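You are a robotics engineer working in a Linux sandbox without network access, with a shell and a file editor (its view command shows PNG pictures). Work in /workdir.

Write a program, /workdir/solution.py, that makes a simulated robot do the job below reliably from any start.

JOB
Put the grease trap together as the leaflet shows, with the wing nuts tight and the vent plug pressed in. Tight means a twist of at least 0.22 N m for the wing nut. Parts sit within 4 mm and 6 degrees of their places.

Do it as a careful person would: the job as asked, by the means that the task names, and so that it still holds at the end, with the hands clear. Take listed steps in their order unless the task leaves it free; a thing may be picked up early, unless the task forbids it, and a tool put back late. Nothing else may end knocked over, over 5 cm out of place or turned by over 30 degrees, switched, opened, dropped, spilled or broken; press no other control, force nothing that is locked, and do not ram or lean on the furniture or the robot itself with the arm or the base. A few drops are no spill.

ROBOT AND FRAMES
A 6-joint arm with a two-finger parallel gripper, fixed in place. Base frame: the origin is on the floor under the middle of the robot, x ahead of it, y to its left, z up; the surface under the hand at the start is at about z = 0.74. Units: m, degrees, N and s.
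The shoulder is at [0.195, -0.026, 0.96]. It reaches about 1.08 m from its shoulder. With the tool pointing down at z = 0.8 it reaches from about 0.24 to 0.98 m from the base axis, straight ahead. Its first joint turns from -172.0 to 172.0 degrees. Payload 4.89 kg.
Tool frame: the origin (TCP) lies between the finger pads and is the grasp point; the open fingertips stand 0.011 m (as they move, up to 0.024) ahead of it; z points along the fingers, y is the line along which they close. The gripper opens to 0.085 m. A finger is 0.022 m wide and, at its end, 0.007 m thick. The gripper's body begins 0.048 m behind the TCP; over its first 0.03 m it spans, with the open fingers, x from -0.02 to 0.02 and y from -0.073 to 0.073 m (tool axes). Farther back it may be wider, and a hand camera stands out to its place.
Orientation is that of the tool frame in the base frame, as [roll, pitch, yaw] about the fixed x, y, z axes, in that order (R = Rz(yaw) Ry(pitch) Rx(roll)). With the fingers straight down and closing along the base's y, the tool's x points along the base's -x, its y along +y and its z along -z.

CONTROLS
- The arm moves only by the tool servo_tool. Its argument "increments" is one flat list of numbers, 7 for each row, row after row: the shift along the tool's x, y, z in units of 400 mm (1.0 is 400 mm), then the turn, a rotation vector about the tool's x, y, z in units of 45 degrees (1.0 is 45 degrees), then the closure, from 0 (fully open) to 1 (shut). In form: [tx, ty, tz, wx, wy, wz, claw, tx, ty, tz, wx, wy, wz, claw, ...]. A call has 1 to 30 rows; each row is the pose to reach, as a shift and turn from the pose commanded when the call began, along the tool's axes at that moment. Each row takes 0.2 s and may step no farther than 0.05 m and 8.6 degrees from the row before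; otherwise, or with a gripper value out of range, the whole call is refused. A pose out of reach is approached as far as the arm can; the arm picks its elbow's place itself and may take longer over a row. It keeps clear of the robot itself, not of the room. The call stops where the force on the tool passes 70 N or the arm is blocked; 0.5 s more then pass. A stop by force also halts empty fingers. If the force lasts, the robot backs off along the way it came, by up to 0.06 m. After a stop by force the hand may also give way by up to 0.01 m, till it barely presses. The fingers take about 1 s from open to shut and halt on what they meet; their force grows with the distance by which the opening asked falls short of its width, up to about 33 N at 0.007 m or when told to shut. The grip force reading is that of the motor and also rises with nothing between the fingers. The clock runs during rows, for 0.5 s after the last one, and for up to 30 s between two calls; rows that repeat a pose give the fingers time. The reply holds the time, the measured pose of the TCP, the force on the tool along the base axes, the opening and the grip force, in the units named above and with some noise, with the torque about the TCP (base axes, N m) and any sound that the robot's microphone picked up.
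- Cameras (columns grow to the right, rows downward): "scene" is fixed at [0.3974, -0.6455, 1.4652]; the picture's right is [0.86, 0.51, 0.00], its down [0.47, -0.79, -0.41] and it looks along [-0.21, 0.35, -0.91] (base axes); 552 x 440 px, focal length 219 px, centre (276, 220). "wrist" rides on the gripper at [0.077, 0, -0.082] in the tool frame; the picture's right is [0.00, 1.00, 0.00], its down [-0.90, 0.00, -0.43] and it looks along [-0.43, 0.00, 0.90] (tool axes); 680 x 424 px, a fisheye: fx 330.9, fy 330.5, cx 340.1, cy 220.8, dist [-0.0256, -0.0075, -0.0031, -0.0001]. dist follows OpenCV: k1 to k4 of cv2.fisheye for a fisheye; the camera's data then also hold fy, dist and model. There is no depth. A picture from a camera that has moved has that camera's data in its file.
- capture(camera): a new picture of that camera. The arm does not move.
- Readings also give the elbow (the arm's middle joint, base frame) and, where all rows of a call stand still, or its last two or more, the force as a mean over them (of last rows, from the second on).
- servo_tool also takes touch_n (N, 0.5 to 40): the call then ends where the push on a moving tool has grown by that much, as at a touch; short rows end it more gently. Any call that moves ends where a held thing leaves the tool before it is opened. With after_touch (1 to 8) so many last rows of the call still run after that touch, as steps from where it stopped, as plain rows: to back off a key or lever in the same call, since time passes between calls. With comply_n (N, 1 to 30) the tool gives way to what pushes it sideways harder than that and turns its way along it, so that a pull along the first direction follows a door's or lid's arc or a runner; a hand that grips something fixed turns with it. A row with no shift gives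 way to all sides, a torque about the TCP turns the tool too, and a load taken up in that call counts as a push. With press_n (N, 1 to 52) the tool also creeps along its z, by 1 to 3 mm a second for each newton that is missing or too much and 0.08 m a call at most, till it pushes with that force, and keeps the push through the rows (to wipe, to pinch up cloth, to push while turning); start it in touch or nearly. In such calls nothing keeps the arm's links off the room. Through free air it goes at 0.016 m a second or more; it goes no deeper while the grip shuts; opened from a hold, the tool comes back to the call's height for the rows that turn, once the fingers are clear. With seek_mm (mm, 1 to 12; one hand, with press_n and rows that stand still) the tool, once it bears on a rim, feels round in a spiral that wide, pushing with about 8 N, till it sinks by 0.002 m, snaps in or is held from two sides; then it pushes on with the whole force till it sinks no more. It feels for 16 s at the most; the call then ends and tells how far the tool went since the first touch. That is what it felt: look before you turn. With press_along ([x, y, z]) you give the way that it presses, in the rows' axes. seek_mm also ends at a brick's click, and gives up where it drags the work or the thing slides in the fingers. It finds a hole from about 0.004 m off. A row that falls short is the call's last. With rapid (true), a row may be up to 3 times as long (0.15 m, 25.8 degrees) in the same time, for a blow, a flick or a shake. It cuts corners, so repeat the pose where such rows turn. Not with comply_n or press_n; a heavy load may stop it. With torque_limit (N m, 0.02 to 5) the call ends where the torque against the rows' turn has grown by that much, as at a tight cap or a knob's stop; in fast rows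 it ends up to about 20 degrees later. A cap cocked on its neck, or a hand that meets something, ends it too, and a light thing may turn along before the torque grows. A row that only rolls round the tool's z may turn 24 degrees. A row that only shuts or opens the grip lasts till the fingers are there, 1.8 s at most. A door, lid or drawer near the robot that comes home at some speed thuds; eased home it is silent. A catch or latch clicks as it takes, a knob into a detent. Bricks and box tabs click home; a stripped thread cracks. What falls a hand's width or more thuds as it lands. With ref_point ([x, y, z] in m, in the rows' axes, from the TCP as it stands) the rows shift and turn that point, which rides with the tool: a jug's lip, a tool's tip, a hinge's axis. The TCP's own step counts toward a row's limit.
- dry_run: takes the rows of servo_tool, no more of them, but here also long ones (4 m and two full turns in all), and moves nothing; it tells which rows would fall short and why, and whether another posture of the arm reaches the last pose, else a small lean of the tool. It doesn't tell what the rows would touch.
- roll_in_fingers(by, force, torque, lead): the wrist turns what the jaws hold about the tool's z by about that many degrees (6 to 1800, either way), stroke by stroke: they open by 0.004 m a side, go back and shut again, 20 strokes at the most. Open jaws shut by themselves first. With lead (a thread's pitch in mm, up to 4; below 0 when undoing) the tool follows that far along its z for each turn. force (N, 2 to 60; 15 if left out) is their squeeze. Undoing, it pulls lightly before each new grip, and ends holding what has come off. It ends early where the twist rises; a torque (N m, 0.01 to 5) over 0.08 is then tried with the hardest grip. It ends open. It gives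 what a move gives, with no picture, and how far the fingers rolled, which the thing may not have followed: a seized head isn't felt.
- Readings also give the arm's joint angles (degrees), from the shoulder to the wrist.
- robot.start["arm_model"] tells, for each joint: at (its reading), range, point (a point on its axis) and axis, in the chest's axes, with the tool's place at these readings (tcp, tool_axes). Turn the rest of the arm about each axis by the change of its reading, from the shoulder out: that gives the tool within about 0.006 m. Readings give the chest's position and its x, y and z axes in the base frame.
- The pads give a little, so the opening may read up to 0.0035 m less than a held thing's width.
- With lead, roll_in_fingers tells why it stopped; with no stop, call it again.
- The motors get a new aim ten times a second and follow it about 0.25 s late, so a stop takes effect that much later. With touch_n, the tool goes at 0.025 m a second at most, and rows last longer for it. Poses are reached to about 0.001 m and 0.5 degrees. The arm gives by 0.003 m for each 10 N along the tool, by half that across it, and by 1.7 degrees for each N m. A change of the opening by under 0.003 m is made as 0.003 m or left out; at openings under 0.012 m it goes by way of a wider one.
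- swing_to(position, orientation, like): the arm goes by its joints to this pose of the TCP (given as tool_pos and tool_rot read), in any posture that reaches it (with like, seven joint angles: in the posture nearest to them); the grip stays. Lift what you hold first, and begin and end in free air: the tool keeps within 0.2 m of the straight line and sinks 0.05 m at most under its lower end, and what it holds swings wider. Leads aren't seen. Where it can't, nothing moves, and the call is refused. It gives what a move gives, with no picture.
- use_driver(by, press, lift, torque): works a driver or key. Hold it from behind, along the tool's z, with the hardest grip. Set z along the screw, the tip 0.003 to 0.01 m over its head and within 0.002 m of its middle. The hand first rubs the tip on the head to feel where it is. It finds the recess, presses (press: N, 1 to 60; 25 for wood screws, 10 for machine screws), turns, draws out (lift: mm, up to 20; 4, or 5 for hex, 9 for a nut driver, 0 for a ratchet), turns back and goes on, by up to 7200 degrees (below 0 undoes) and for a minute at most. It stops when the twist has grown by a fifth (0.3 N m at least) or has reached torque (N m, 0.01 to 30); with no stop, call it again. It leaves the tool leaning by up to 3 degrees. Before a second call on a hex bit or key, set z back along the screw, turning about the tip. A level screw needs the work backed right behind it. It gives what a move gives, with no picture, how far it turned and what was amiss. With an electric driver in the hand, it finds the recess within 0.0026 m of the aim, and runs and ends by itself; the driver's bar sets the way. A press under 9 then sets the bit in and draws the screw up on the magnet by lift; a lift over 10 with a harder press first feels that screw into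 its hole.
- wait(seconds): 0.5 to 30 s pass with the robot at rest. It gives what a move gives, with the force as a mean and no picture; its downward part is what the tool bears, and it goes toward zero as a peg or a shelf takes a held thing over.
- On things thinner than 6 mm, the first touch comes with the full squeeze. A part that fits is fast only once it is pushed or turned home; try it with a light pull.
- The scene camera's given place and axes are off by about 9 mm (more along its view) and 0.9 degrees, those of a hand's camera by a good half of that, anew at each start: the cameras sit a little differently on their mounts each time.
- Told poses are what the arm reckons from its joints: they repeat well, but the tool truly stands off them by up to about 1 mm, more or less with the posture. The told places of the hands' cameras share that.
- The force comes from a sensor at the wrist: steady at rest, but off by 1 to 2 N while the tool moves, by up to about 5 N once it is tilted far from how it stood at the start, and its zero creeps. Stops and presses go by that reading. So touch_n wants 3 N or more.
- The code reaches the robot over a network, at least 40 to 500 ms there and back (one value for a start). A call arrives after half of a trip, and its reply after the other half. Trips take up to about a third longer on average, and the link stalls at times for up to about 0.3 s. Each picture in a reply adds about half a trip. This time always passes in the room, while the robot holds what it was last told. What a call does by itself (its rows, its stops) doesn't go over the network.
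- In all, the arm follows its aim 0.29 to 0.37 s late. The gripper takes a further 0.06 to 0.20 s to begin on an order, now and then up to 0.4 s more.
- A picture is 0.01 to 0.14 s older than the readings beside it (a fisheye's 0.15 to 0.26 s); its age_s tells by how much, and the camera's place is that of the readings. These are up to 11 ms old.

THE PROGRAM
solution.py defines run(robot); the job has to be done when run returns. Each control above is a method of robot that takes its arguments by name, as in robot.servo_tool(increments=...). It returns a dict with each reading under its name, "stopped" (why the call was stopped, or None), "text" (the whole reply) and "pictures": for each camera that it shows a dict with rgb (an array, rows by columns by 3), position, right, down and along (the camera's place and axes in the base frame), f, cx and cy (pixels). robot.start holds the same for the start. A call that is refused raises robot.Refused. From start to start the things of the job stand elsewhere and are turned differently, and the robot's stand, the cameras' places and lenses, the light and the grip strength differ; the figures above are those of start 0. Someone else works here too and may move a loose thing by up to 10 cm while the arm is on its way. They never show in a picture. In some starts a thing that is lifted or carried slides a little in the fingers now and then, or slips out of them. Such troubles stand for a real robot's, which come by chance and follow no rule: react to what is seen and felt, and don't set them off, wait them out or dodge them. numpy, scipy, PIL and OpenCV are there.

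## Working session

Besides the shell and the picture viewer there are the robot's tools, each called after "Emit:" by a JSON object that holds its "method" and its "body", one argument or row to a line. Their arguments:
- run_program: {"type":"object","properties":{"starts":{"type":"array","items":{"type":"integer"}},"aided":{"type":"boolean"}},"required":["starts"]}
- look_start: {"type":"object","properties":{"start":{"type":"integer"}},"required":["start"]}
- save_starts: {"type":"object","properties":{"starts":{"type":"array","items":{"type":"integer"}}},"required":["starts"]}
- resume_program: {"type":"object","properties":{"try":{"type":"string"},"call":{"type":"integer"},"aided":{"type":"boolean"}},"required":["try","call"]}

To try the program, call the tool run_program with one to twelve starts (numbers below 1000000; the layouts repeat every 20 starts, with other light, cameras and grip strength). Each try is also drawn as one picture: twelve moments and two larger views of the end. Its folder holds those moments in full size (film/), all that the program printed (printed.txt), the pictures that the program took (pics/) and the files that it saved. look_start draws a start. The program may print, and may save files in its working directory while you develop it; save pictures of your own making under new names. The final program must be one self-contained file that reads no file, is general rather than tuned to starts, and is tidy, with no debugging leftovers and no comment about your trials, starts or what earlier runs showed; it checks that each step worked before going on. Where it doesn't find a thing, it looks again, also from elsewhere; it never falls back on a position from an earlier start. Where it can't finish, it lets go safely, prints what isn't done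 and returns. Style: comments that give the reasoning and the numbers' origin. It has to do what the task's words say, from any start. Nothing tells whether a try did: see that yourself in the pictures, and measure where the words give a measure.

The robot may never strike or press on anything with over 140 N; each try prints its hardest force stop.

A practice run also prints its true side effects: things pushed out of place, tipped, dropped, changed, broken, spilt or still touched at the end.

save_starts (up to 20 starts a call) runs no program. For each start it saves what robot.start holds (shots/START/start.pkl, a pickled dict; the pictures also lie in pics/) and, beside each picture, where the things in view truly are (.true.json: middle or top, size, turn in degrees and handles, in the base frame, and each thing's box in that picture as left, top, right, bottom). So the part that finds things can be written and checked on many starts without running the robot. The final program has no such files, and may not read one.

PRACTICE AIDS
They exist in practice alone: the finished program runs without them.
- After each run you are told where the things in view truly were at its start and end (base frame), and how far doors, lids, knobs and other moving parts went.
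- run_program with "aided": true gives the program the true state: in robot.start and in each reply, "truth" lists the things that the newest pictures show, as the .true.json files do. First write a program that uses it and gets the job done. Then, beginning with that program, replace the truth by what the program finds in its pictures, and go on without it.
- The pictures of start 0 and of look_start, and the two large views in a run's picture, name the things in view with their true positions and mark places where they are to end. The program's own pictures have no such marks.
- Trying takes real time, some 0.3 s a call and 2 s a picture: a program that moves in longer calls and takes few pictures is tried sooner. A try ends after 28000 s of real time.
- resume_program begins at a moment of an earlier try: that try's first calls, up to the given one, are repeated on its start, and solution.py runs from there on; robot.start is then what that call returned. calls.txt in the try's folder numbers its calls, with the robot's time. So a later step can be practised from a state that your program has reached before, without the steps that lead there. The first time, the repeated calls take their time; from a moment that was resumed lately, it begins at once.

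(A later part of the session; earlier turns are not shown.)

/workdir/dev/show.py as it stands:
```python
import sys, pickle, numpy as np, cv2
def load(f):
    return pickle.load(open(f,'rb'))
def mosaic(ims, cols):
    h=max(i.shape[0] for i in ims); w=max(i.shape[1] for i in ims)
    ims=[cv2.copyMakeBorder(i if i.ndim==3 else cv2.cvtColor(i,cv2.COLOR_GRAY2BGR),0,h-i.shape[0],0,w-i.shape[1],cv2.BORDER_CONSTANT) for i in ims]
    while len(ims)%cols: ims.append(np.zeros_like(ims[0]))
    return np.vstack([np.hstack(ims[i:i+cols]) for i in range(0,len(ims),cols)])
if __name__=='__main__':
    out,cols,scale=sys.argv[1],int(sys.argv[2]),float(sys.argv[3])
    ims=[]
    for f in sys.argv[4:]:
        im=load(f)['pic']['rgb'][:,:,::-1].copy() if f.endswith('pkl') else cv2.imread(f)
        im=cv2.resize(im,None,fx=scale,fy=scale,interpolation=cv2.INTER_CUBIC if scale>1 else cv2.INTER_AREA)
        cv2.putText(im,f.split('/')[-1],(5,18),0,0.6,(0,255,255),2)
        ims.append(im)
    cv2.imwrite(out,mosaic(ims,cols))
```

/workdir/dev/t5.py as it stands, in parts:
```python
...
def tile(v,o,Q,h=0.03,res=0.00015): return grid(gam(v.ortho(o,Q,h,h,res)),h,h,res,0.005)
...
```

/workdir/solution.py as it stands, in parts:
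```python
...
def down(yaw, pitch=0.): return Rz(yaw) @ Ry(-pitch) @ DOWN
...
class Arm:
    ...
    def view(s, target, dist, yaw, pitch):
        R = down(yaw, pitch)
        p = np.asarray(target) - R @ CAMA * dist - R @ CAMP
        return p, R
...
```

View /workdir/v/a.png

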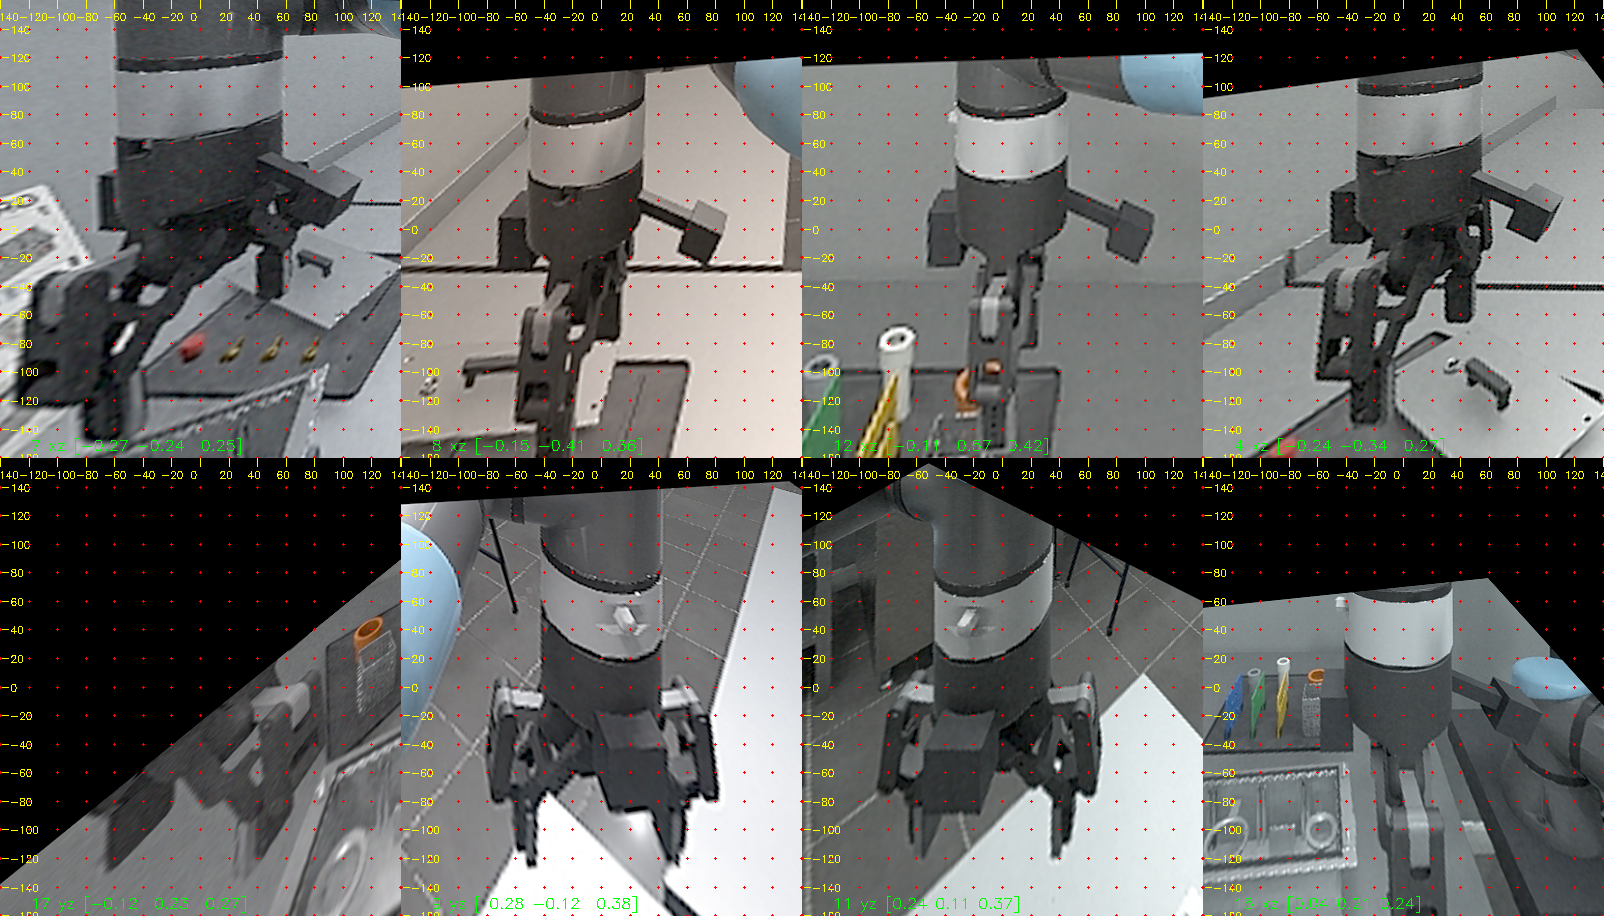

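View /workdir/v/b.png

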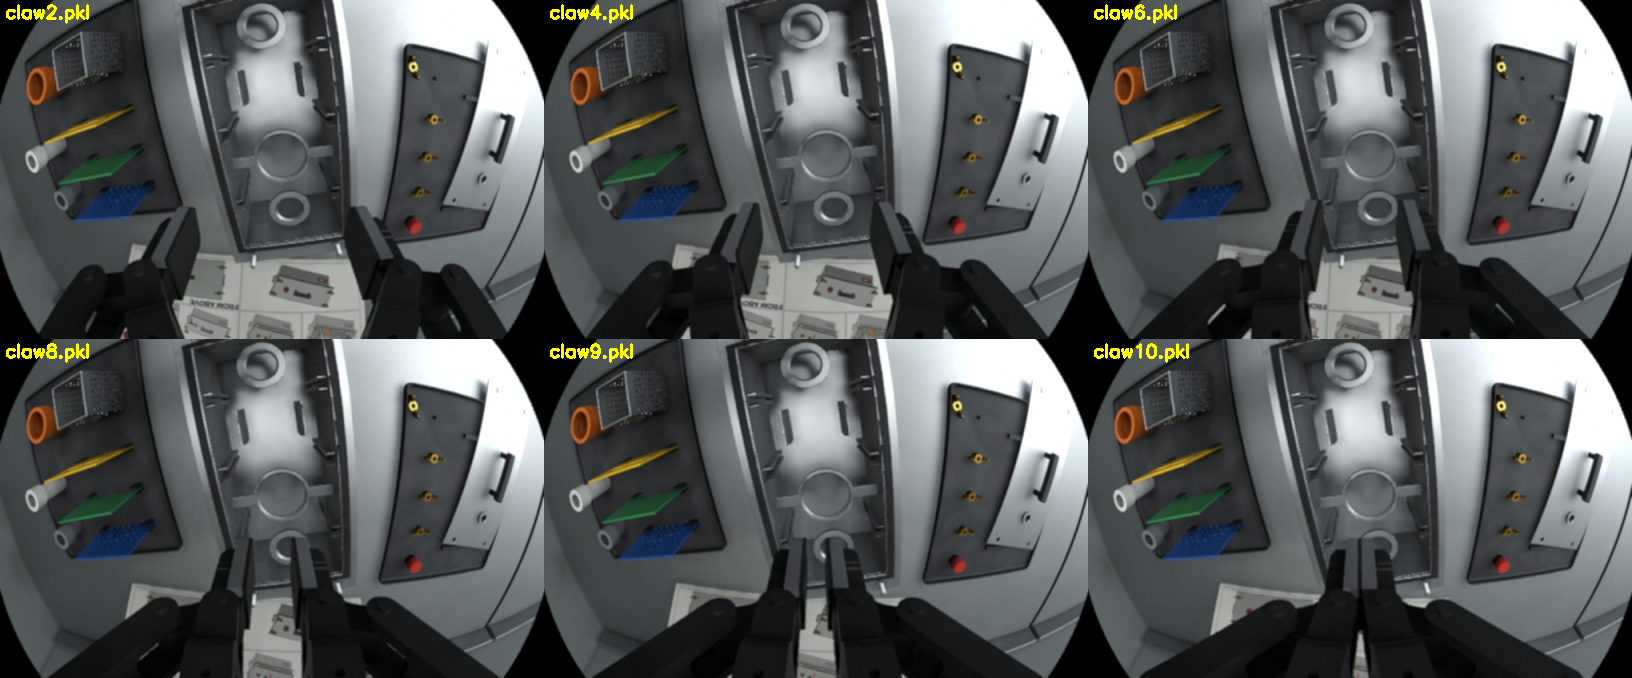

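```bash
cd /workdir/dev; cat > p1_geom.py <<'EOF'
import cv2
import numpy as np
from scipy.ndimage import map_coordinates
from scipy.spatial.transform import Rotation

MM = 0.001
UP = np.array([0.0, 0.0, 1.0])


# ----------------------------------------------------------------------------------------------
# Poses and shapes
# ----------------------------------------------------------------------------------------------

def turn(x=0.0, y=0.0, z=0.0):
    """Rotation matrix from degrees about the fixed x, y and z axes, in that order."""
    return Rotation.from_euler("xyz", [x, y, z], degrees=True).as_matrix()


def spin(vector):
    """Rotation matrix from a rotation vector in radians."""
    return cv2.Rodrigues(np.asarray(vector, float))[0]


def spin_of(matrix):
    return Rotation.from_matrix(matrix).as_rotvec()


def wrap(angle, period=360.0):
    return (angle + period / 2) % period - period / 2


def unit(vector):
    return vector / (np.linalg.norm(vector, axis=-1, keepdims=True) + 1e-12)


class Pose:
    """A place and an orientation. a * b chains two poses; pose(points) maps points out of it."""

    def __init__(self, p=(0, 0, 0), R=None):
        self.p = np.array(p, float)
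        self.R = np.eye(3) if R is None else np.array(R, float)

    def __call__(self, points):
        return np.asarray(points, float) @ self.R.T + self.p

    def __mul__(self, other):
        return Pose(self(other.p), self.R @ other.R)

    def inverse(self):
        return Pose(-self.p @ self.R, self.R.T)

    def shifted(self, by):
        return Pose(self.p + by, self.R)

    def at_height(self, z):
        return Pose([self.p[0], self.p[1], z], self.R)

    @property
    def yaw(self):
        return np.degrees(np.arctan2(self.R[1, 0], self.R[0, 0]))

    @property
    def tilt(self):
        return np.degrees(np.arccos(min(1.0, abs(self.R[2, 2]))))


def upright(p, yaw=0.0):
    return Pose(p, turn(z=yaw))


def box(x, y, z):
    """Corners of a box, from (low, high) in mm along each axis."""
    return np.array([(a, b, c) for a in x for b in y for c in z], float) * MM


def drum(radius, z, sides=24):
    """Corners of an upright cylinder, from its radius and (low, high) in mm."""
    a = np.arange(sides) * 2 * np.pi / sides
    return np.array([(radius * np.cos(t), radius * np.sin(t), h) for h in z for t in a]) * MM


class Edges:
    """Points along edges, with their directions. Outlines run counter-clockwise seen from above;
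    sign is +1 where the outside is the brighter side, -1 where it is darker, 0 where it may be either."""

    def __init__(self, points, along, sign):
        self.points, self.along = np.reshape(points, (-1, 3)), np.reshape(along, (-1, 3))
        self.sign = np.broadcast_to(sign, len(self.points)).astype(float)

    def __add__(self, other):
        return Edges(np.vstack([self.points, other.points]), np.vstack([self.along, other.along]),
                     np.r_[self.sign, other.sign])

    def where(self, keep):
        return Edges(self.points[keep], self.along[keep], self.sign[keep])


NO_EDGES = Edges([], [], 0)


def line(a, b, sign, step):
    count = max(1, int(round(np.linalg.norm(b - a) / step)))
    share = (np.arange(count) + 0.5) / count
    return Edges(a + share[:, None] * (b - a), np.tile(unit(b - a), (count, 1)), sign)


def rectangle(half_x, half_y, z, sign, step=4):
    corners = np.array([(half_x, -half_y, z), (half_x, half_y, z), (-half_x, half_y, z), (-half_x, -half_y, z)]) * MM
    return sum((line(corners[i - 1], corners[i], sign, step * MM) for i in range(4)), NO_EDGES)


def circle(x, y, z, radius, sign, count=32):
    a = np.arange(count) * 2 * np.pi / count
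    points = np.c_[x + radius * np.cos(a), y + radius * np.sin(a), np.full(count, z)] * MM
    return Edges(points, np.c_[-np.sin(a), np.cos(a), 0 * a], sign)


def blocked(eye, points, boxes, margin):
    """Whether the sight line from eye to each point passes through one of the axis-parallel boxes."""
    ray = points - eye
    ray = np.where(np.abs(ray) < 1e-9, 1e-9, ray)
    hit = np.zeros(len(points), bool)
    for corners in boxes:
        a, b = (corners.min(0) - margin - eye) / ray, (corners.max(0) + margin - eye) / ray
        enter, leave = np.minimum(a, b).max(1), np.maximum(a, b).min(1)
        hit |= (enter < leave) & (enter < 1) & (leave > 0)
    return hit


# ----------------------------------------------------------------------------------------------
# The hand
# ----------------------------------------------------------------------------------------------

FULL_OPENING = 0.085
HAND_CAMERA = np.array([0.077, 0.0, -0.082])       # in the tool frame, from the data sheet
FINGERS_DOWN = np.diag([-1.0, 1.0, -1.0])


def hand_rotation(yaw, pitch=0.0):
    """Fingers down, with the hand camera looking toward yaw; at a pitch of -25 it looks straight down."""
    return turn(z=yaw) @ turn(y=-pitch) @ FINGERS_DOWN


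def hand_yaw(R):
    return np.degrees(np.arctan2(-R[0, 1], R[1, 1]))


def finger_reach(opening):
    """How far the fingertips stand ahead of the TCP. They swing on 57 mm links, which gives
    the data sheet's 11 mm when open and 24 mm when shut."""
    return np.sqrt(0.0572 ** 2 - (opening / 2 - 0.0049) ** 2) - 0.0328


def finger_boxes(opening):
    """Pads, finger backs and knuckles as boxes in the tool frame."""
    y, tip = opening / 2 / MM, finger_reach(opening) / MM
    one = [box((-11, 11), (y, y + 7.5), (tip - 38, tip)),
           box((-8, 8), (y + 7, y + 13), (tip - 38, tip - 16)),
           box((-19, 19), (y - 1, y + 18), (tip - 62, tip - 37)),
           box((-14, 14), (y + 10, y + 33), (tip - 62, tip - 30)),
           box((-20, 20), (min(y - 1, 12), max(y + 33, 65)), (-100, -36 - 0.1 * y))]
    return one + [corners * [1, -1, 1] for corners in one]


# The gripper's round body, the block on its back and the camera with its bracket.
BODY_BOXES = [box((-39, 39), (-39, 39), (-250, -68)), box((-60, -30), (-22, 22), (-120, -70)),
              box((30, 104), (-25, 25), (-125, -66))]
EOF
cat > p2_view.py <<'EOF'


# ----------------------------------------------------------------------------------------------
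# Pictures
# ----------------------------------------------------------------------------------------------

# Middle hue and half width of each paint, in degrees, after white balance.
HUES = {"red": (0, 11), "orange": (21, 11), "yellow": (44, 12), "brass": (43, 16), "green": (138, 35),
        "blue": (219, 20)}


class View:
    """One picture with its camera. mount is the hand camera's correction (shift and rotation vector
    in its own axes); all of that camera's views share the one array."""

    def __init__(self, picture, mount=None, tool=None, opening=FULL_OPENING):
        self.picture, self.tool, self.opening = picture, tool, opening
        self.mount = np.zeros(6) if mount is None else mount
        u, _, vt = np.linalg.svd(np.stack([picture["right"], picture["down"], picture["along"]], 1))
        self.told = Pose(picture["position"], u @ vt)
        self.fisheye = picture.get("model") == "fisheye"
        self.focal = np.array([picture["f"], picture.get("fy", picture["f"])])
        self.centre = np.array([picture["cx"], picture["cy"]]) - 0.5
        self.size = np.array(picture["rgb"].shape[1::-1])
        self.channels = {}

    @property
    def camera(self):
        return self.told * Pose(self.mount[:3], spin(self.mount[3:]))

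    def bend(self, angle):
        k, a2 = self.picture["dist"], angle * angle
        return angle * (1 + a2 * (k[0] + a2 * (k[1] + a2 * (k[2] + a2 * k[3]))))

    def project(self, points):
        q = self.camera.inverse()(points)
        if self.fisheye:
            r = np.hypot(q[..., 0], q[..., 1]) + 1e-12
            scale = self.bend(np.minimum(np.arctan2(r, q[..., 2]), 1.5)) / r
        else:
            scale = 1 / np.maximum(q[..., 2], 1e-3)
        return q[..., :2] * scale[..., None] * self.focal + self.centre

    def rays(self, pixels):
        q = (np.reshape(pixels, (-1, 2)) - self.centre) / self.focal
        if not self.fisheye:
            return unit(np.c_[q, np.ones(len(q))]) @ self.camera.R.T
        r = np.linalg.norm(q, axis=1)
        angle = r.copy()
        for _ in range(6):
            angle += r - self.bend(angle)
        return np.c_[unit(q) * np.sin(angle)[:, None], np.cos(angle)] @ self.camera.R.T

    def on_level(self, pixels, z):
        """Where the pixels' sight lines meet the level z."""
        eye, rays = self.camera.p, self.rays(pixels)
        return eye + rays * ((z - eye[2]) / np.minimum(rays[:, 2], -1e-3))[:, None]

    def shows(self, points, margin=1.5 * MM):
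        """Whether points lie in the picture (the fisheye's is a disc) and aren't behind the fingers."""
        pixels = self.project(points)
        inside = ((pixels > 3) & (pixels < self.size - 4)).all(1)
        if self.fisheye:
            inside &= np.linalg.norm(pixels - self.centre, axis=1) < 0.47 * self.size[0]
        if self.tool is not None:
            back = self.tool.inverse()
            inside &= ~blocked(back(self.camera.p), back(points), finger_boxes(self.opening), margin)
        return inside

    def balanced(self):
        """The picture without its colour cast. Most of the room is grey, so the median tint is the cast."""
        if "rgb" not in self.channels:
            rgb = cv2.GaussianBlur(self.picture["rgb"].astype(np.float32), (0, 0), 0.7)
            mid = rgb[(rgb.min(2) > 35) & (rgb.max(2) < 235)]
            tint = np.median(mid / mid.mean(1, keepdims=True), 0) if len(mid) > 100 else np.ones(3)
            self.channels["rgb"] = (rgb / tint).astype(np.float32)
        return self.channels["rgb"]

    def channel(self, name):
        """"grey" is the brightness; a paint's name gives 0 to 100 for how much each pixel has of it."""
        if name not in self.channels:
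            if name == "grey":
                image = cv2.GaussianBlur(self.picture["rgb"].astype(np.float32).mean(2), (0, 0), 0.6)
            else:
                hue, saturation, value = cv2.split(cv2.cvtColor(self.balanced(), cv2.COLOR_RGB2HSV))
                middle, width = HUES[name]
                near = np.clip((1.5 * width - np.abs(wrap(hue - middle))) / (0.5 * width), 0, 1)
                image = 100 * near * saturation * value / (value + 15)      # 15 mutes the grain in shadows
            self.channels[name] = image.astype(np.float32)
        return self.channels[name]


def silhouette(view, pose, solids, step):
    """The outer contour of a union of convex solids as the view sees it, in the thing's own frame."""
    eye = pose.inverse()(view.camera.p)
    ahead = unit(np.vstack(solids).mean(0) - eye)
    right = unit(np.cross(ahead, np.eye(3)[np.argmin(np.abs(ahead))]))
    frame = np.stack([right, np.cross(right, ahead)], 1)

    def flat(points):
        return ((points - eye) @ frame / np.maximum((points - eye) @ ahead, 1e-3)[:, None] * 1000).astype(np.float32)

    orders = [cv2.convexHull(flat(s), returnPoints=False)[:, 0] for s in solids]
    hulls = [flat(s)[order] for s, order in zip(solids, orders)]
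    contour = NO_EDGES
    for i, (solid, order) in enumerate(zip(solids, orders)):
        edges = sum((line(solid[a], solid[b], -1, step) for a, b in zip(np.roll(order, 1), order)), NO_EDGES)
        for j, hull in enumerate(hulls):
            if j != i:
                edges = edges.where([cv2.pointPolygonTest(hull, (float(u), float(v)), True) < -2
                                     for u, v in flat(edges.points)])
        contour += edges
    return contour


class Trace:
    """A model's edges in one view, each matched with the steepest step within reach pixels across it."""

    def __init__(self, view, pose, edges, channel, reach):
        self.view = view
        edges = edges.where(view.shows(pose(edges.points)))
        self.edges = edges
        points = pose(edges.points)
        at = view.project(points)
        along = unit(view.project(points + 1e-4 * edges.along @ pose.R.T) - at)
        self.across = np.c_[-along[:, 1], along[:, 0]]
        offsets = np.arange(-reach - 1, reach + 1.01, 0.5)
        grid = (at[:, None, None] + offsets[None, :, None, None] * self.across[:, None, None]
                + np.array([-1, 0, 1])[None, None, :, None] * along[:, None, None])
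        profile = map_coordinates(view.channel(channel), [grid[..., 1], grid[..., 0]], order=1, mode="nearest").mean(2)
        slope, offsets = profile[:, 2:] - profile[:, :-2], offsets[1:-1]
        slope = np.where(edges.sign[:, None] == 0, np.abs(slope), slope * edges.sign[:, None])
        peak = np.zeros_like(slope)
        peak[:, 1:-1] = (slope[:, 1:-1] >= slope[:, :-2]) & (slope[:, 1:-1] > slope[:, 2:])
        # The root and the fall-off let a fair step near the model win over a glaring one farther off.
        merit = peak * np.sqrt(np.maximum(slope, 0)) * (1 - 0.5 * (offsets / (reach + 1)) ** 2)
        k, i = np.clip(merit.argmax(1), 1, len(offsets) - 2), np.arange(len(at))
        before, top, after = slope[i, k - 1], slope[i, k], slope[i, k + 1]
        shift = np.clip(0.25 * (before - after) / np.minimum(before - 2 * top + after, -1e-6), -0.5, 0.5)
        self.found = at + (offsets[k] + shift)[:, None] * self.across
        self.weight = np.clip((top - 2.0) / 4.0, 0, 1) * peak[i, k]      # steps under 2 grey levels are grain

    def misses(self, pose):
        return ((self.view.project(pose(self.edges.points)) - self.found) * self.across).sum(1)


class Fit:
    """A fitted pose. support is the share of the visible edge points that lie on an edge of the picture."""

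    def __init__(self, pose, traces, agree):
        self.pose, self.traces = pose, traces
        self.count = sum(len(a) for a in agree)
        self.support = sum(a.sum() for a in agree) / max(self.count, 1)


def fit_edges(views, thing, pose, leeway, reaches, calibrate=False):
    """Moves a thing's model till its edges lie on those in the pictures (robust Gauss-Newton).
    leeway: how far it may be off along and about its own x, y, z (mm, degrees). reaches: the search
    width in pixels of each round. With calibrate, the hand camera's mount is fitted as well."""
    mount = views[0].mount
    start = mount.copy()
    # The seventh unknown is the blur's bias: it moves every edge toward its dark side by part of a pixel.
    scale = np.r_[np.array(leeway[:3]) * MM, np.radians(leeway[3:]), 0.3]
    if calibrate:
        scale = np.r_[scale, [6 * MM] * 3, [np.radians(0.7)] * 3]      # the data sheet's mount errors
    free = np.flatnonzero(scale)
    x = np.zeros(len(scale))

    def placed(x):
        if calibrate:
            mount[:] = x[7:] * scale[7:] + start
        return pose * Pose(x[:3] * scale[:3], spin(x[3:6] * scale[3:6]))

    def misses(x):
        now = placed(x)
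        return np.concatenate([t.misses(now) + t.edges.sign * x[6] * -scale[6] for t in traces])

    for reach in reaches:
        now = placed(x)
        traces = [Trace(view, now, edges, channel, reach) for view in views
                  for edges, channel in thing.outlines(view, now)]
        weight = np.concatenate([t.weight for t in traces])
        for _ in range(4):
            miss = misses(x)
            slopes = np.stack([(misses(x + 1e-3 * np.eye(len(x))[k]) - miss) / 1e-3 for k in free], 1)
            # Neighbouring points share their errors, so each counts as if it were good to 1 pixel only.
            w = weight / (1 + (miss / max(0.5, reach / 4)) ** 2)
            x[free] -= np.linalg.solve(slopes.T * w @ slopes + np.eye(len(free)), slopes.T * w @ miss + x[free])
    agree = (np.abs(misses(x)) < 1.0) & (weight > 0.2)
    return Fit(placed(x), traces, np.split(agree, np.cumsum([len(t.weight) for t in traces])[:-1]))
EOF
cat > p3_things.py <<'EOF'


# ----------------------------------------------------------------------------------------------
# The kit. Sizes are in mm, measured on the parts; each frame has z up and its origin on the top face.
# ----------------------------------------------------------------------------------------------

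TABLE = 0.740
TRAY = TABLE + 4 * MM


class Thing:
    """name; solids: its convex pieces; marks: edges of its top side that show in brightness;
    paint: its colour, if its contour shows by that; period: the turn after which it looks the same."""

    def __init__(self, name, solids, marks=NO_EDGES, paint=None, period=360, step=3):
        self.name, self.solids, self.marks, self.paint = name, solids, marks, paint
        self.period, self.step = period, step * MM
        self.corners = np.vstack(solids)
        self.height = -self.corners[:, 2].min()

    def outlines(self, view, pose):
        found = [(self.marks, "grey")] if len(self.marks.points) else []
        if self.paint:
            found.append((silhouette(view, pose, self.solids, self.step), self.paint))
        return found


def tube(name, head, bore, head_height, shank, height, paint=None):
    return Thing(name, [drum(head, (-head_height, 0)), drum(shank, (-height, -head_height))],
                 circle(0, 0, 0, head, -1) + circle(0, 0, 0, bore, 1), paint, period=0)


def baffle(colour):
    return Thing(colour + " baffle", [box((-1.5, 1.5), (-53.5, 53.5), (-95, 0))], paint=colour, period=180)


def wing(side):
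    outline = [(5, -9), (15.5, -5), (18, 6), (14, 10), (6, 0)]
    return np.array([(side * x, y, z) for x, z in outline for y in (-1.8, 1.8)]) * MM


# The tank's origin is in the middle of the gasket's top, 113 mm over the table; x points to the outlet.
TANK_TOP = TABLE + 113 * MM
RING_Z, FLOOR_Z, STUD_TOP = -33.5, -103.5, 17
STUDS = [(138, 48), (-138, -48), (138, -48), (-138, 48)]      # crosswise, so that the lid is drawn down evenly
GASKET = rectangle(131, 64, 0, 1)
PIPE_RINGS = circle(-102, 0, RING_Z, 23, -1) + circle(102, 0, RING_Z, 23, -1)
CUP_RING = circle(36, 0, RING_Z, 29.5, -1)
TANK = Thing("tank", [box((-148, 148), (-72, 72), (-4, 2)), box((-128, 128), (-58, 58), (-113, 0))], GASKET)

BLUE, YELLOW, GREEN = baffle("blue"), baffle("yellow"), baffle("green")
BASKET = Thing("basket", [box((-28, 28), (-28, 28), (-90, 0))],
               rectangle(28, 28, 0, -1) + rectangle(26, 26, 0, 1), period=90)
CUP = tube("cup", 27.5, 21.3, 20, 23.5, 65, "orange")
INLET = tube("inlet pipe", 18, 10.6, 24, 13.5, 54)
OUTLET = tube("outlet pipe", 18, 10.6, 24, 13.5, 84)

# The lid's origin is in the middle of its plate; x points to the vent.
VENT_X, VENT_Z, HANDLE_Z = 85, 8, 30
HANDLE = box((-43, 43), (-7, 7), (HANDLE_Z - 10, HANDLE_Z))
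LID = Thing("lid", [box((-148, 148), (-72, 72), (-3, 0)), HANDLE],
            sum((circle(x, y, 0, 4.1, 1, 10) for x, y in STUDS),
                rectangle(148, 72, 0, 0, 6) + circle(VENT_X, 0, VENT_Z, 7.1, 1, 24)))

# A nut's origin is on top of its hub, with x along the wings, which rise 10 mm above it.
NUT = Thing("wing nut", [drum(6.5, (-11, 0), 16), wing(1), wing(-1)], circle(0, 0, 0, 3.3, 1, 14), "brass", 180, 1.5)
PLUG = Thing("vent plug", [drum(12, (-16, 0))], paint="red", period=0)
EOF
cat > p4_arm.py <<'EOF'


# ----------------------------------------------------------------------------------------------
# The arm
# ----------------------------------------------------------------------------------------------

class Arm:
    """Moves the tool to poses in the base frame and keeps the latest readings."""

    def __init__(self, robot):
        self.robot, self.mount = robot, np.zeros(6)
        self.note(robot.start)
        self.aim = self.pose                       # the commanded pose, from which rows count
        self.claw = float(np.clip(1 - self.opening / FULL_OPENING, 0, 1))

    def note(self, reply):
        self.reply = reply
        self.pose = Pose(reply["tool_pos"], turn(*reply["tool_rot"]))
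        self.opening = reply["gripper_width"]
        self.force = np.array(reply.get("mean force", reply["ft_force"]))
        self.joints = reply["joint angles"]

    def send(self, poses, claws=None, **options):
        """Runs through the poses, 30 rows a call. Returns why it stopped early, or None."""
        claws = [self.claw] * len(poses) if claws is None else claws
        for first in range(0, len(poses), 30):
            back, rows = self.aim.inverse(), []
            for pose, claw in zip(poses[first:first + 30], claws[first:]):
                step = back * pose
                rows += [*step.p / 0.4, *np.degrees(spin_of(step.R)) / 45, claw]
            self.note(self.robot.servo_tool(increments=[float(v) for v in rows], **options))
            self.claw = claw
            if self.reply["stopped"] or options.keys() & {"press_n", "comply_n"}:
                self.aim = self.pose
                if self.reply["stopped"]:
                    return self.reply["stopped"]
            else:
                self.aim = pose
        return None

    def path(self, goals, step=0.04, angle=8.0):
        """Rows along straight lines through the goals. The first and last step of each leg are halved."""
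        poses, start = [], self.aim
        for goal in goals:
            shift, rotation = goal.p - start.p, spin_of(goal.R @ start.R.T)
            count = int(np.ceil(max(np.linalg.norm(shift) / step, np.degrees(np.linalg.norm(rotation)) / angle, 1)))
            shares = np.r_[(np.arange(count) + 0.5) / count, 1] if count > 1 else [1]
            poses += [Pose(start.p + s * shift, spin(s * rotation) @ start.R) for s in shares]
            start = goal
        return poses

    def move(self, *goals, step=0.04, opening=None, rest=1, **options):
        if opening is not None:
            self.claw = 1 - opening / FULL_OPENING
        return self.send(self.path(goals, step) + [goals[-1]] * rest, **options)

    def grip(self, opening):
        self.send([self.aim] * 2, [1 - opening / FULL_OPENING] * 2)

    def settle(self, goal, point=(0, 0, 0), within=0.4 * MM, tries=3):
        """Trims the command till a point that rides with the tool is where the goal puts it."""
        for _ in range(tries):
            miss = goal(point) - self.pose(point)
            twist = spin_of(goal.R @ self.pose.R.T)
            if np.linalg.norm(miss[:2]) < within and np.linalg.norm(twist) < np.radians(0.25):
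                break
            R = spin(0.8 * twist) @ self.aim.R
            self.move(Pose(self.aim(point) + 0.8 * miss - R @ point, R))

    def look(self):
        picture = self.robot.capture(camera="wrist")["pictures"]["wrist"]
        return View(picture, self.mount, self.pose, self.opening)

    def wrist_angle(self, p, yaw):
        """The last joint's reading with the fingers down at p. The shoulder turns about x = 0.06,
        and the wrist stands 0.134 m to the left of the arm's plane (both from the arm's model)."""
        x, y = p[0] - 0.06, p[1]
        return wrap(np.degrees(np.arctan2(y, x) - np.arcsin(min(1, 0.134 / np.hypot(x, y)))) - yaw)

    def travel(self, goal, height, opening=None):
        """Up to the height, across and down to the goal. On the way the hand turns in the sense
        that doesn't take the last joint past its stop."""
        start = self.aim
        yaw, end_yaw = hand_yaw(start.R), hand_yaw(goal.R)
        joint, end_joint = self.wrist_angle(start.p, yaw), self.wrist_angle(goal.p, end_yaw)
        sweep = joint - end_joint + wrap(self.wrist_angle(goal.p, 0) - self.wrist_angle(start.p, 0))
        lean, end_lean = turn(z=-yaw) @ start.R, turn(z=-end_yaw) @ goal.R
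        a, b = start.at_height(max(start.p[2], height)), goal.at_height(max(goal.p[2], height))
        legs = int(abs(sweep) // 120) + 1
        way = [Pose(a.p + s * (b.p - a.p), turn(z=yaw + s * sweep) @ spin(s * spin_of(end_lean @ lean.T)) @ lean)
               for s in np.arange(1, legs + 1) / legs]
        return self.move(a, *way, goal, opening=opening)
EOF
cat > dbg.py <<'EOF'


import pickle as _pickle, time as _time
class _Spy:
    def __init__(s, robot):
        s.r = robot; s.start = robot.start; s.Refused = robot.Refused; s.n = 0; s.f = open('log.pkl', 'wb'); s.t = open('calls.log', 'w')
        _pickle.dump(('start', {}, robot.start), s.f); s.truth = robot.start.get('truth')
    def __getattr__(s, name):
        def call(**kw):
            d = getattr(s.r, name)(**kw); s.n += 1
            if d.get('truth'): s.truth = d['truth']
            _pickle.dump((name, kw, d), s.f); s.f.flush()
            opts = {k: v for k, v in kw.items() if k != 'increments'}
            skip = ('clock', 'tool_pos', 'tool_rot', 'ft_force', 'moment', 'gripper_width', 'gripper_force', 'joint angles', 'elbow', 'chest', 'joints allow', 'taken', 'mean force')
            extra = [l for l in d['text'].split('\n') if not l.startswith(skip)]
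            if 'tool_pos' in d:
                s.t.write(f"{s.n} t{d['clock']} r{len(kw.get('increments', []))//7} {opts or ''} p{d['tool_pos']} {d['tool_rot']} F{d.get('mean force', d['ft_force'])} M{d['moment']} w{d['gripper_width']} g{d['gripper_force']} j{d['joint angles'][-1]} {' | '.join(extra)}\n")
            else: s.t.write(f"{s.n} {name} {opts} {' | '.join(extra)}\n")
            s.t.flush()
            return d
        return call
def _say(*a):
    print(_spy.n, *a); _spy.t.write('# ' + ' '.join(str(x) for x in a) + '\n')
def _ps(P): return '[%.1f %.1f %.1f | %.2f %.2f %.2f]' % (*(P.p * 1000), *Rotation.from_matrix(P.R).as_euler('xyz', degrees=True))
_run = run
def run(robot):
    global _spy
    _spy = _Spy(robot)
    _run(_spy)
EOF
cat > e3.py <<'EOF'

def truth(name):
    return [t for t in _spy.truth if name in t['name']]
def eye_pose(target, dist, yaw, pitch):
    R = hand_rotation(yaw, pitch)
    return Pose(np.asarray(target) - R @ (np.array([-0.43, 0, 0.903]) * dist + HAND_CAMERA), R)
def easy(a, p, yaw, period):
    return min((yaw + k * period for k in range(int(360 // period))), key=lambda y: abs(a.wrist_angle(p, y)))
def run(robot):
    a = Arm(robot)
    T0 = {t['name']: t for t in robot.start['truth']}
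    nuts = [t for t in robot.start['truth'] if t['name'] == 'wing nut']
    t = T0['grease trap tank']; tank = upright([*t['centre'][:2], TANK_TOP], t['yaw'])
    y0 = easy(a, tank.p, tank.yaw, 180)
    views = []
    for dy, pitch, dist in [(90, -25, 0.2), (0, 0, 0.27), (-90, -25, 0.2), (-90, 5, 0.22)]:
        a.travel(eye_pose(tank.p, dist, y0 + dy, pitch), 0.95); views.append(a.look())
    f = fit_edges(views, TANK, tank, (10, 10, 0.5, 0, 0, 3), (16, 10, 6, 3, 2), True)
    tank = f.pose; _say('tank', _ps(tank), f.support, a.mount.round(4))
    plan = [(BLUE, 'blue baffle', -75, -8.5, 0.02, 18), (YELLOW, 'yellow baffle', -3, -8.5, 0.02, 18), (GREEN, 'green baffle', 75, -8.5, 0.02, 18),
            (BASKET, 'strainer basket', -39, -13.5, 0.072, 15), (CUP, 'skimming cup', 36, -13.5, 0.072, 14), (INLET, 'inlet pipe', -102, -9.5, 0.052, 15), (OUTLET, 'outlet pipe', 102, -9.5, 0.052, 15)]
    for th, name, sx, sz, opening, bite in plan:
        t = T0[name]; P = upright([*t['centre'][:2], t['foot_top_z'][1]], t['yaw'])
        flat = th.period == 180
        yaw = easy(a, P.p, P.yaw + (90 if flat else 0), 180 if flat else 90)
        a.travel(eye_pose(P.p, 0.2, yaw, -10), 0.98, opening); v1 = a.look()
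        G = Pose(P.p + UP * (finger_reach(opening - 0.016) - bite * MM), hand_rotation(yaw))
        a.move(G.shifted(UP * 0.04)); v2 = a.look()
        f = fit_edges([v1, v2], th, P, (5, 5, 3, 0, 2 if flat else 0, 5 if th.period else 0), (8, 5, 3, 2)); P = f.pose
        _say(name, _ps(P), f.support, f.count)
        if th.period: yaw += wrap(P.yaw - yaw, 90)
        G = Pose(P.p + UP * (finger_reach(opening - 0.016) - bite * MM), hand_rotation(yaw))
        a.move(G.shifted(UP * 0.02)); a.settle(G.shifted(UP * 0.02))
        a.move(a.aim.shifted(-UP * 0.02), touch_n=6)
        a.grip(0); held = a.pose.inverse() * P
        a.move(a.aim.shifted(UP * 0.02), step=0.01, rest=0); a.move(a.aim.shifted(UP * 0.1))
        v = a.look()
        f = fit_edges([v], th, a.pose * held, (2, 2, 2, 2, 2, 2 if th.period else 0), (8, 5, 3, 2))
        _say('held', _ps(held), _ps(a.pose.inverse() * f.pose), f.support, f.count)
        yaw = easy(a, tank.p, tank.yaw + (90 if flat else 0), 180)
        seat = tank(np.array([sx, 0, sz]) * MM)
        R = hand_rotation(yaw); G = Pose(seat - R @ held.p, R)
        A = G.shifted(UP * (th.height + 0.04))
        a.travel(A, A.p[2]); v = a.look()
        f = fit_edges([v], TANK, tank, (3, 3, 0.3, 0, 0, 1), (6, 3, 2)); _say('tank', _ps(f.pose), f.support, f.count)
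        drop = th.height + {BLUE: 2, YELLOW: 2, GREEN: 2, BASKET: -40, CUP: -12, INLET: -16, OUTLET: -16}[th] * MM
        a.move(G.shifted(UP * drop)); a.settle(G.shifted(UP * drop), held([0, 0, -th.height]))
        a.move(a.aim.shifted(-UP * (drop + 0.012)), touch_n=6, rest=0)
        a.note(robot.wait(seconds=0.5))
        _say('seated', _ps(tank.inverse() * a.pose * held))
        a.grip(opening - 0.004); a.move(a.aim.shifted(UP * 0.08)); a.look()
    a.travel(eye_pose(tank.p, 0.2, y0 + 90, -25), 0.95, 0.085); a.look()
    _say(_spy.truth)
    th = LID; t = T0['trap lid']; P = upright([*t['centre'][:2], 0.756], t['yaw'])
    yaw = easy(a, P.p, P.yaw, 180)
    a.travel(eye_pose(P.p, 0.2, yaw + 90, -25), 0.98); v1 = a.look()
    a.travel(eye_pose(P.p, 0.25, yaw, 0), 0.9); v2 = a.look()
    f = fit_edges([v1, v2], th, P, (5, 5, 5, 4, 4, 5), (8, 5, 3, 2)); P = f.pose; _say('lid', _ps(P), f.support, f.count)
    G = P * Pose([0, 0, 0.030 - 0.018 + finger_reach(0.014)], hand_rotation(wrap(yaw - P.yaw + 90, 360) // 180 * 180))
    a.move(G.shifted(UP * 0.04), opening=0.035); a.settle(G.shifted(UP * 0.04)); a.look()
    a.move(a.aim.shifted(-UP * 0.04), touch_n=6); a.grip(0); held = a.pose.inverse() * P
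    a.move(a.aim.shifted(UP * 0.02), step=0.01, rest=0); a.move(a.aim.shifted(UP * 0.13)); v = a.look()
    f = fit_edges([v], th, a.pose * held, (2, 2, 2, 2, 2, 2), (8, 5, 3, 2))
    _say('held', _ps(held), _ps(a.pose.inverse() * f.pose), f.support, f.count)
    seat = tank * Pose([0, 0, 0.003])
    G = seat * held.inverse()
    a.travel(G.shifted(UP * 0.05), 0.96); v = a.look()
    f = fit_edges([v], th, a.pose * held, (2, 2, 2, 2, 2, 2), (8, 5, 3, 2))
    _say('held', _ps(held), _ps(a.pose.inverse() * f.pose), f.support, f.count)
    held = a.pose.inverse() * f.pose; G = seat * held.inverse()
    a.move(G.shifted(UP * 0.024)); a.settle(G.shifted(UP * 0.024), held.p)
    _say('above', _ps(tank.inverse() * a.pose * held))
    a.move(a.aim.shifted(-UP * 0.032), touch_n=8, rest=0); a.note(robot.wait(seconds=0.5))
    _say('seated', _ps(tank.inverse() * a.pose * held))
    a.grip(0.035); a.move(a.aim.shifted(UP * 0.06))
    a.travel(eye_pose(tank.p, 0.2, y0 + 90, -25), 0.95, 0.085); v = a.look()
    f = fit_edges([v], th, seat, (2, 2, 2, 2, 2, 2), (8, 5, 3, 2)); _say('lid', _ps(tank.inverse() * f.pose), f.support, f.count)
    _say(_spy.truth)
EOF
cat p1_geom.py p2_view.py p3_things.py p4_arm.py e3.py dbg.py > ../solution.py; python3 -m py_compile ../solution.py
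cat > t8.py <<'EOF'
import sys,pickle; sys.path.insert(0,'..')
from solution import *
from show import mosaic
G=pickle.load(open('G10.pkl','rb')); M=np.array([G['c%d'%i] for i in range(6)],float)
def L(f,m=M):
    d=pickle.load(open('../runs/'+f+'.pkl','rb')); return View(d['pic'],m,Pose(d['p'],d['R']),d['w'])
ims=[]
for f in ['004_start10/claw2','004_start10/claw6','004_start10/claw10','003_start10/tank5']:
    v=L(f); Y,X=np.mgrid[:424,:680]; P=v.camera.p+0.3*v.rays(np.c_[X.ravel(),Y.ravel()])
    m=v.shows(P).reshape(424,680); im=v.picture['rgb'][:,:,::-1].copy(); im[~m,2]=120; ims.append(im)
cv2.imwrite('../v/a.png',mosaic(ims,2))
m=np.zeros(6); V=[L('003_start10/tank%d'%k,m) for k in (0,2,4,5)]
import time;t=time.time()
f=fit_edges(V,TANK,upright([0.557,0.006,TANK_TOP],9),(10,10,0.5,0,0,3),(16,10,6,3,2),True); print(f.pose.p,f.pose.yaw,f.support,m,M,time.time()-t)
V=[L('003_start10/part%d'%k) for k in (0,1)]
for th,p,y in [(BLUE,[0.668,-0.232,0.839],8),(YELLOW,[0.549,-0.247,0.839],8),(GREEN,[0.608,-0.24,0.839],8),(CUP,[0.475,-0.338,0.809],0)]:
    f=fit_edges(V,th,upright(p,y),(5,5,3,0,2,5),(8,5,3,2)); print(th.name,f.pose.p,f.pose.yaw,f.support,f.count)
EOF
python3 t8.py
```

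```text
[0.55632647 0.00675996 0.85318816] 8.542749235567477 0.978386167146974 [ 0.00085756  0.00715172  0.00487566  0.00842164 -0.00356537  0.00444896] [ 0.00020498  0.00625708  0.00463828  0.00525123 -0.00162227  0.00335944] 0.12288427352905273
blue baffle [ 0.66921747 -0.23035037  0.8363415 ] 6.876648543238651 0.7065217391304348 276
yellow baffle [ 0.5479203  -0.24682844  0.8417105 ] 7.6767828031017356 0.8478260869565217 276
green baffle [ 0.60813665 -0.23839228  0.83853523] 7.645720067216573 0.7028985507246377 276
cup [ 0.47537368 -0.33593842  0.81222206] 1.483560681723426 0.7304347826086957 230
```

View /workdir/v/a.png

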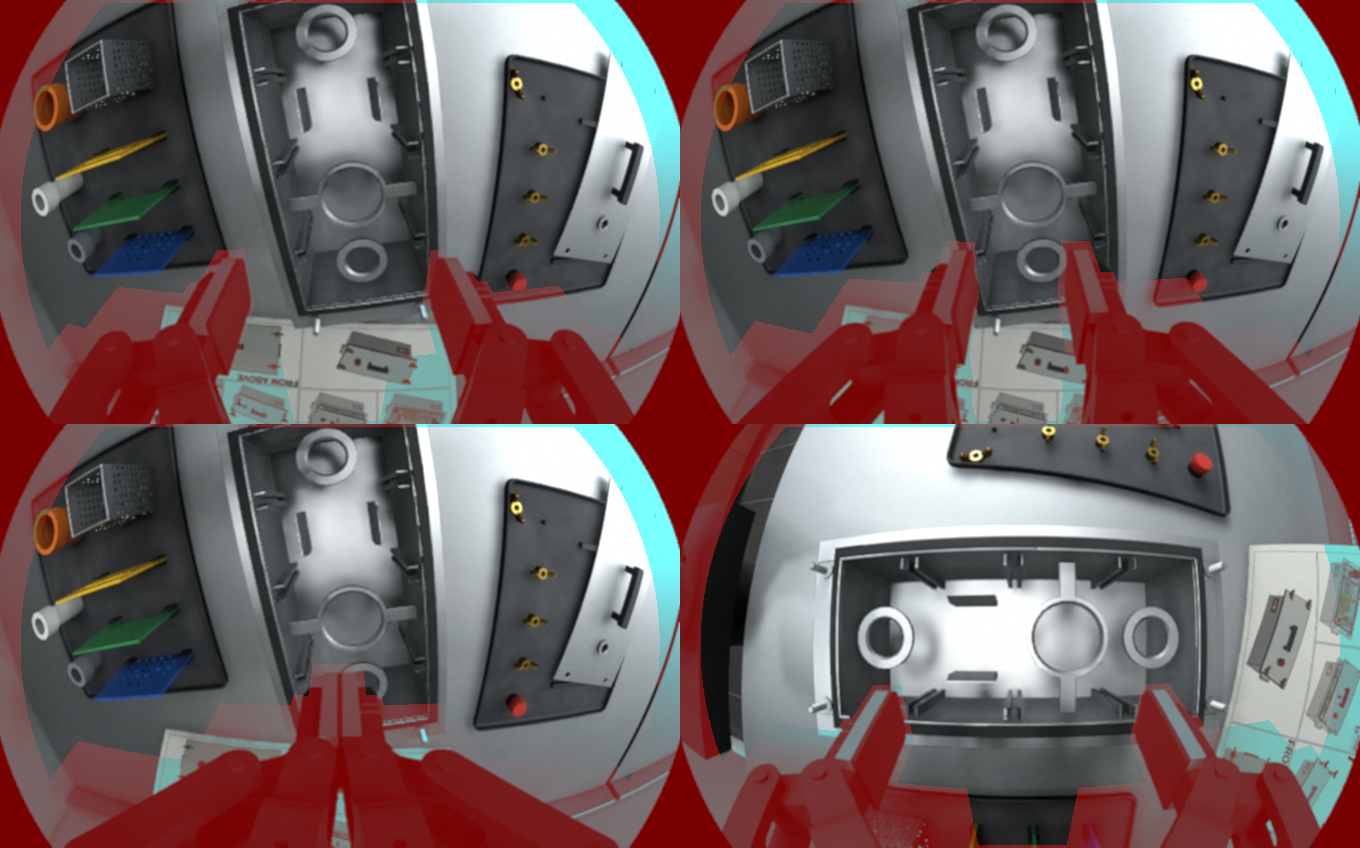

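```bash
cd /workdir/dev; cat > ov.py <<'EOF'
import cv2, numpy as np
from show import mosaic
def overlay(f, view, sc=3, pad=25, ch=None, crop=True, gamma=0.8, size=None):
    trs=[t for t in f.traces if t.view is view]
    base=view.picture['rgb'][:,:,::-1] if ch is None else cv2.cvtColor(np.clip(view.channel(ch)*2.5,0,255).astype(np.uint8),cv2.COLOR_GRAY2BGR)
    base=(255*(base/255.)**gamma).astype(np.uint8)
    uv=np.vstack([view.project(f.pose(t.edges.points)) for t in trs]+[np.zeros((0,2))])
    H,W=base.shape[:2]
    if crop and len(uv): lo=np.maximum(uv.min(0).astype(int)-pad,0); hi=np.minimum(uv.max(0).astype(int)+pad,[W,H])
    else: lo=np.array([0,0]); hi=np.array([W,H])
    if size: sc=min(size[0]/(hi[0]-lo[0]),size[1]/(hi[1]-lo[1]))
    im=cv2.resize(base[lo[1]:hi[1],lo[0]:hi[0]],None,fx=sc,fy=sc,interpolation=cv2.INTER_CUBIC)
    for t in trs:
        m=t.misses(f.pose)
        for u,e,w in zip(view.project(f.pose(t.edges.points)),m,t.weight):
            q=((u-lo+.5)*sc-.5)*16
            cv2.circle(im,(int(q[0]),int(q[1])),18,(0,255,0) if abs(e)<1 and w>0.2 else (255,0,255),-1,cv2.LINE_AA,4)
    return im
EOF
python3 - <<'EOF'
import re
s=open('p2_view.py').read()
s=s.replace('''        """"grey" is the brightness; a paint's name gives 0 to 100 for how much each pixel has of it."""''','''        """The brightness for "grey"; for a paint's name, how strongly each pixel is coloured with it.
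        That strength mixes linearly in the blur, so its steepest step lies on the true contour."""''')
s=s.replace("image = 100 * near * saturation * value / (value + 15)      # 15 mutes the grain in shadows","image = near * saturation * value")
open('p2_view.py','w').write(s)
EOF
cat p1_geom.py p2_view.py p3_things.py p4_arm.py e3.py dbg.py > ../solution.py
cat > t8.py <<'EOF'
import sys,pickle; sys.path.insert(0,'..')
from solution import *
from ov import *
G=pickle.load(open('G10.pkl','rb')); M=np.array([G['c%d'%i] for i in range(6)],float)
def L(f,m=M):
    d=pickle.load(open('../runs/'+f+'.pkl','rb')); return View(d['pic'],m,Pose(d['p'],d['R']),d['w'])
if __name__=='__main__':
  V=[L('003_start10/part%d'%k) for k in (0,1)]; ims=[]
  for th,p,y in [(BLUE,[0.668,-0.232,0.839],8),(YELLOW,[0.549,-0.247,0.839],8),(CUP,[0.475,-0.338,0.809],0),(GREEN,[0.608,-0.24,0.839],8),]:
    f=fit_edges(V,th,upright(p,y),(5,5,3,0,2,5),(8,5,3,2)); print(th.name,f.pose.p,f.pose.yaw,f.support,f.count)
    ims+=[overlay(f,v,size=(400,400)) for v in V]
  V=[L('003_start10/part7'),L('004_start10/sd4')]
  for th,p,y in [(NUT,[0.675,0.237,0.755],-89),(PLUG,[0.735,0.239,0.770],0)]:
    f=fit_edges(V,th,upright(p,y),(5,5,3,0,0,5),(8,5,3,2)); print(th.name,f.pose.p,f.pose.yaw,f.support,f.count)
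    ims+=[overlay(f,v,size=(400,400),pad=10) for v in V]
  cv2.imwrite('../v/a.png',mosaic(ims,4))
EOF
python3 t8.py
```

```text
blue baffle [ 0.66810521 -0.23046104  0.83774232] 7.570729032896803 0.8079710144927537 276
yellow baffle [ 0.54804097 -0.24649152  0.84017798] 7.443388060286609 0.8297101449275363 276
cup [ 0.47479983 -0.33694062  0.80874152] -0.163758931665284 0.9824561403508771 228
green baffle [ 0.60796198 -0.23849191  0.83857692] 7.502282818546487 0.7536231884057971 276
wing nut [0.67484011 0.23807611 0.75461213] -88.85138577559046 0.6683673469387755 196
vent plug [0.73610581 0.23959907 0.76766018] -0.9010858343612429 0.6323529411764706 68
```

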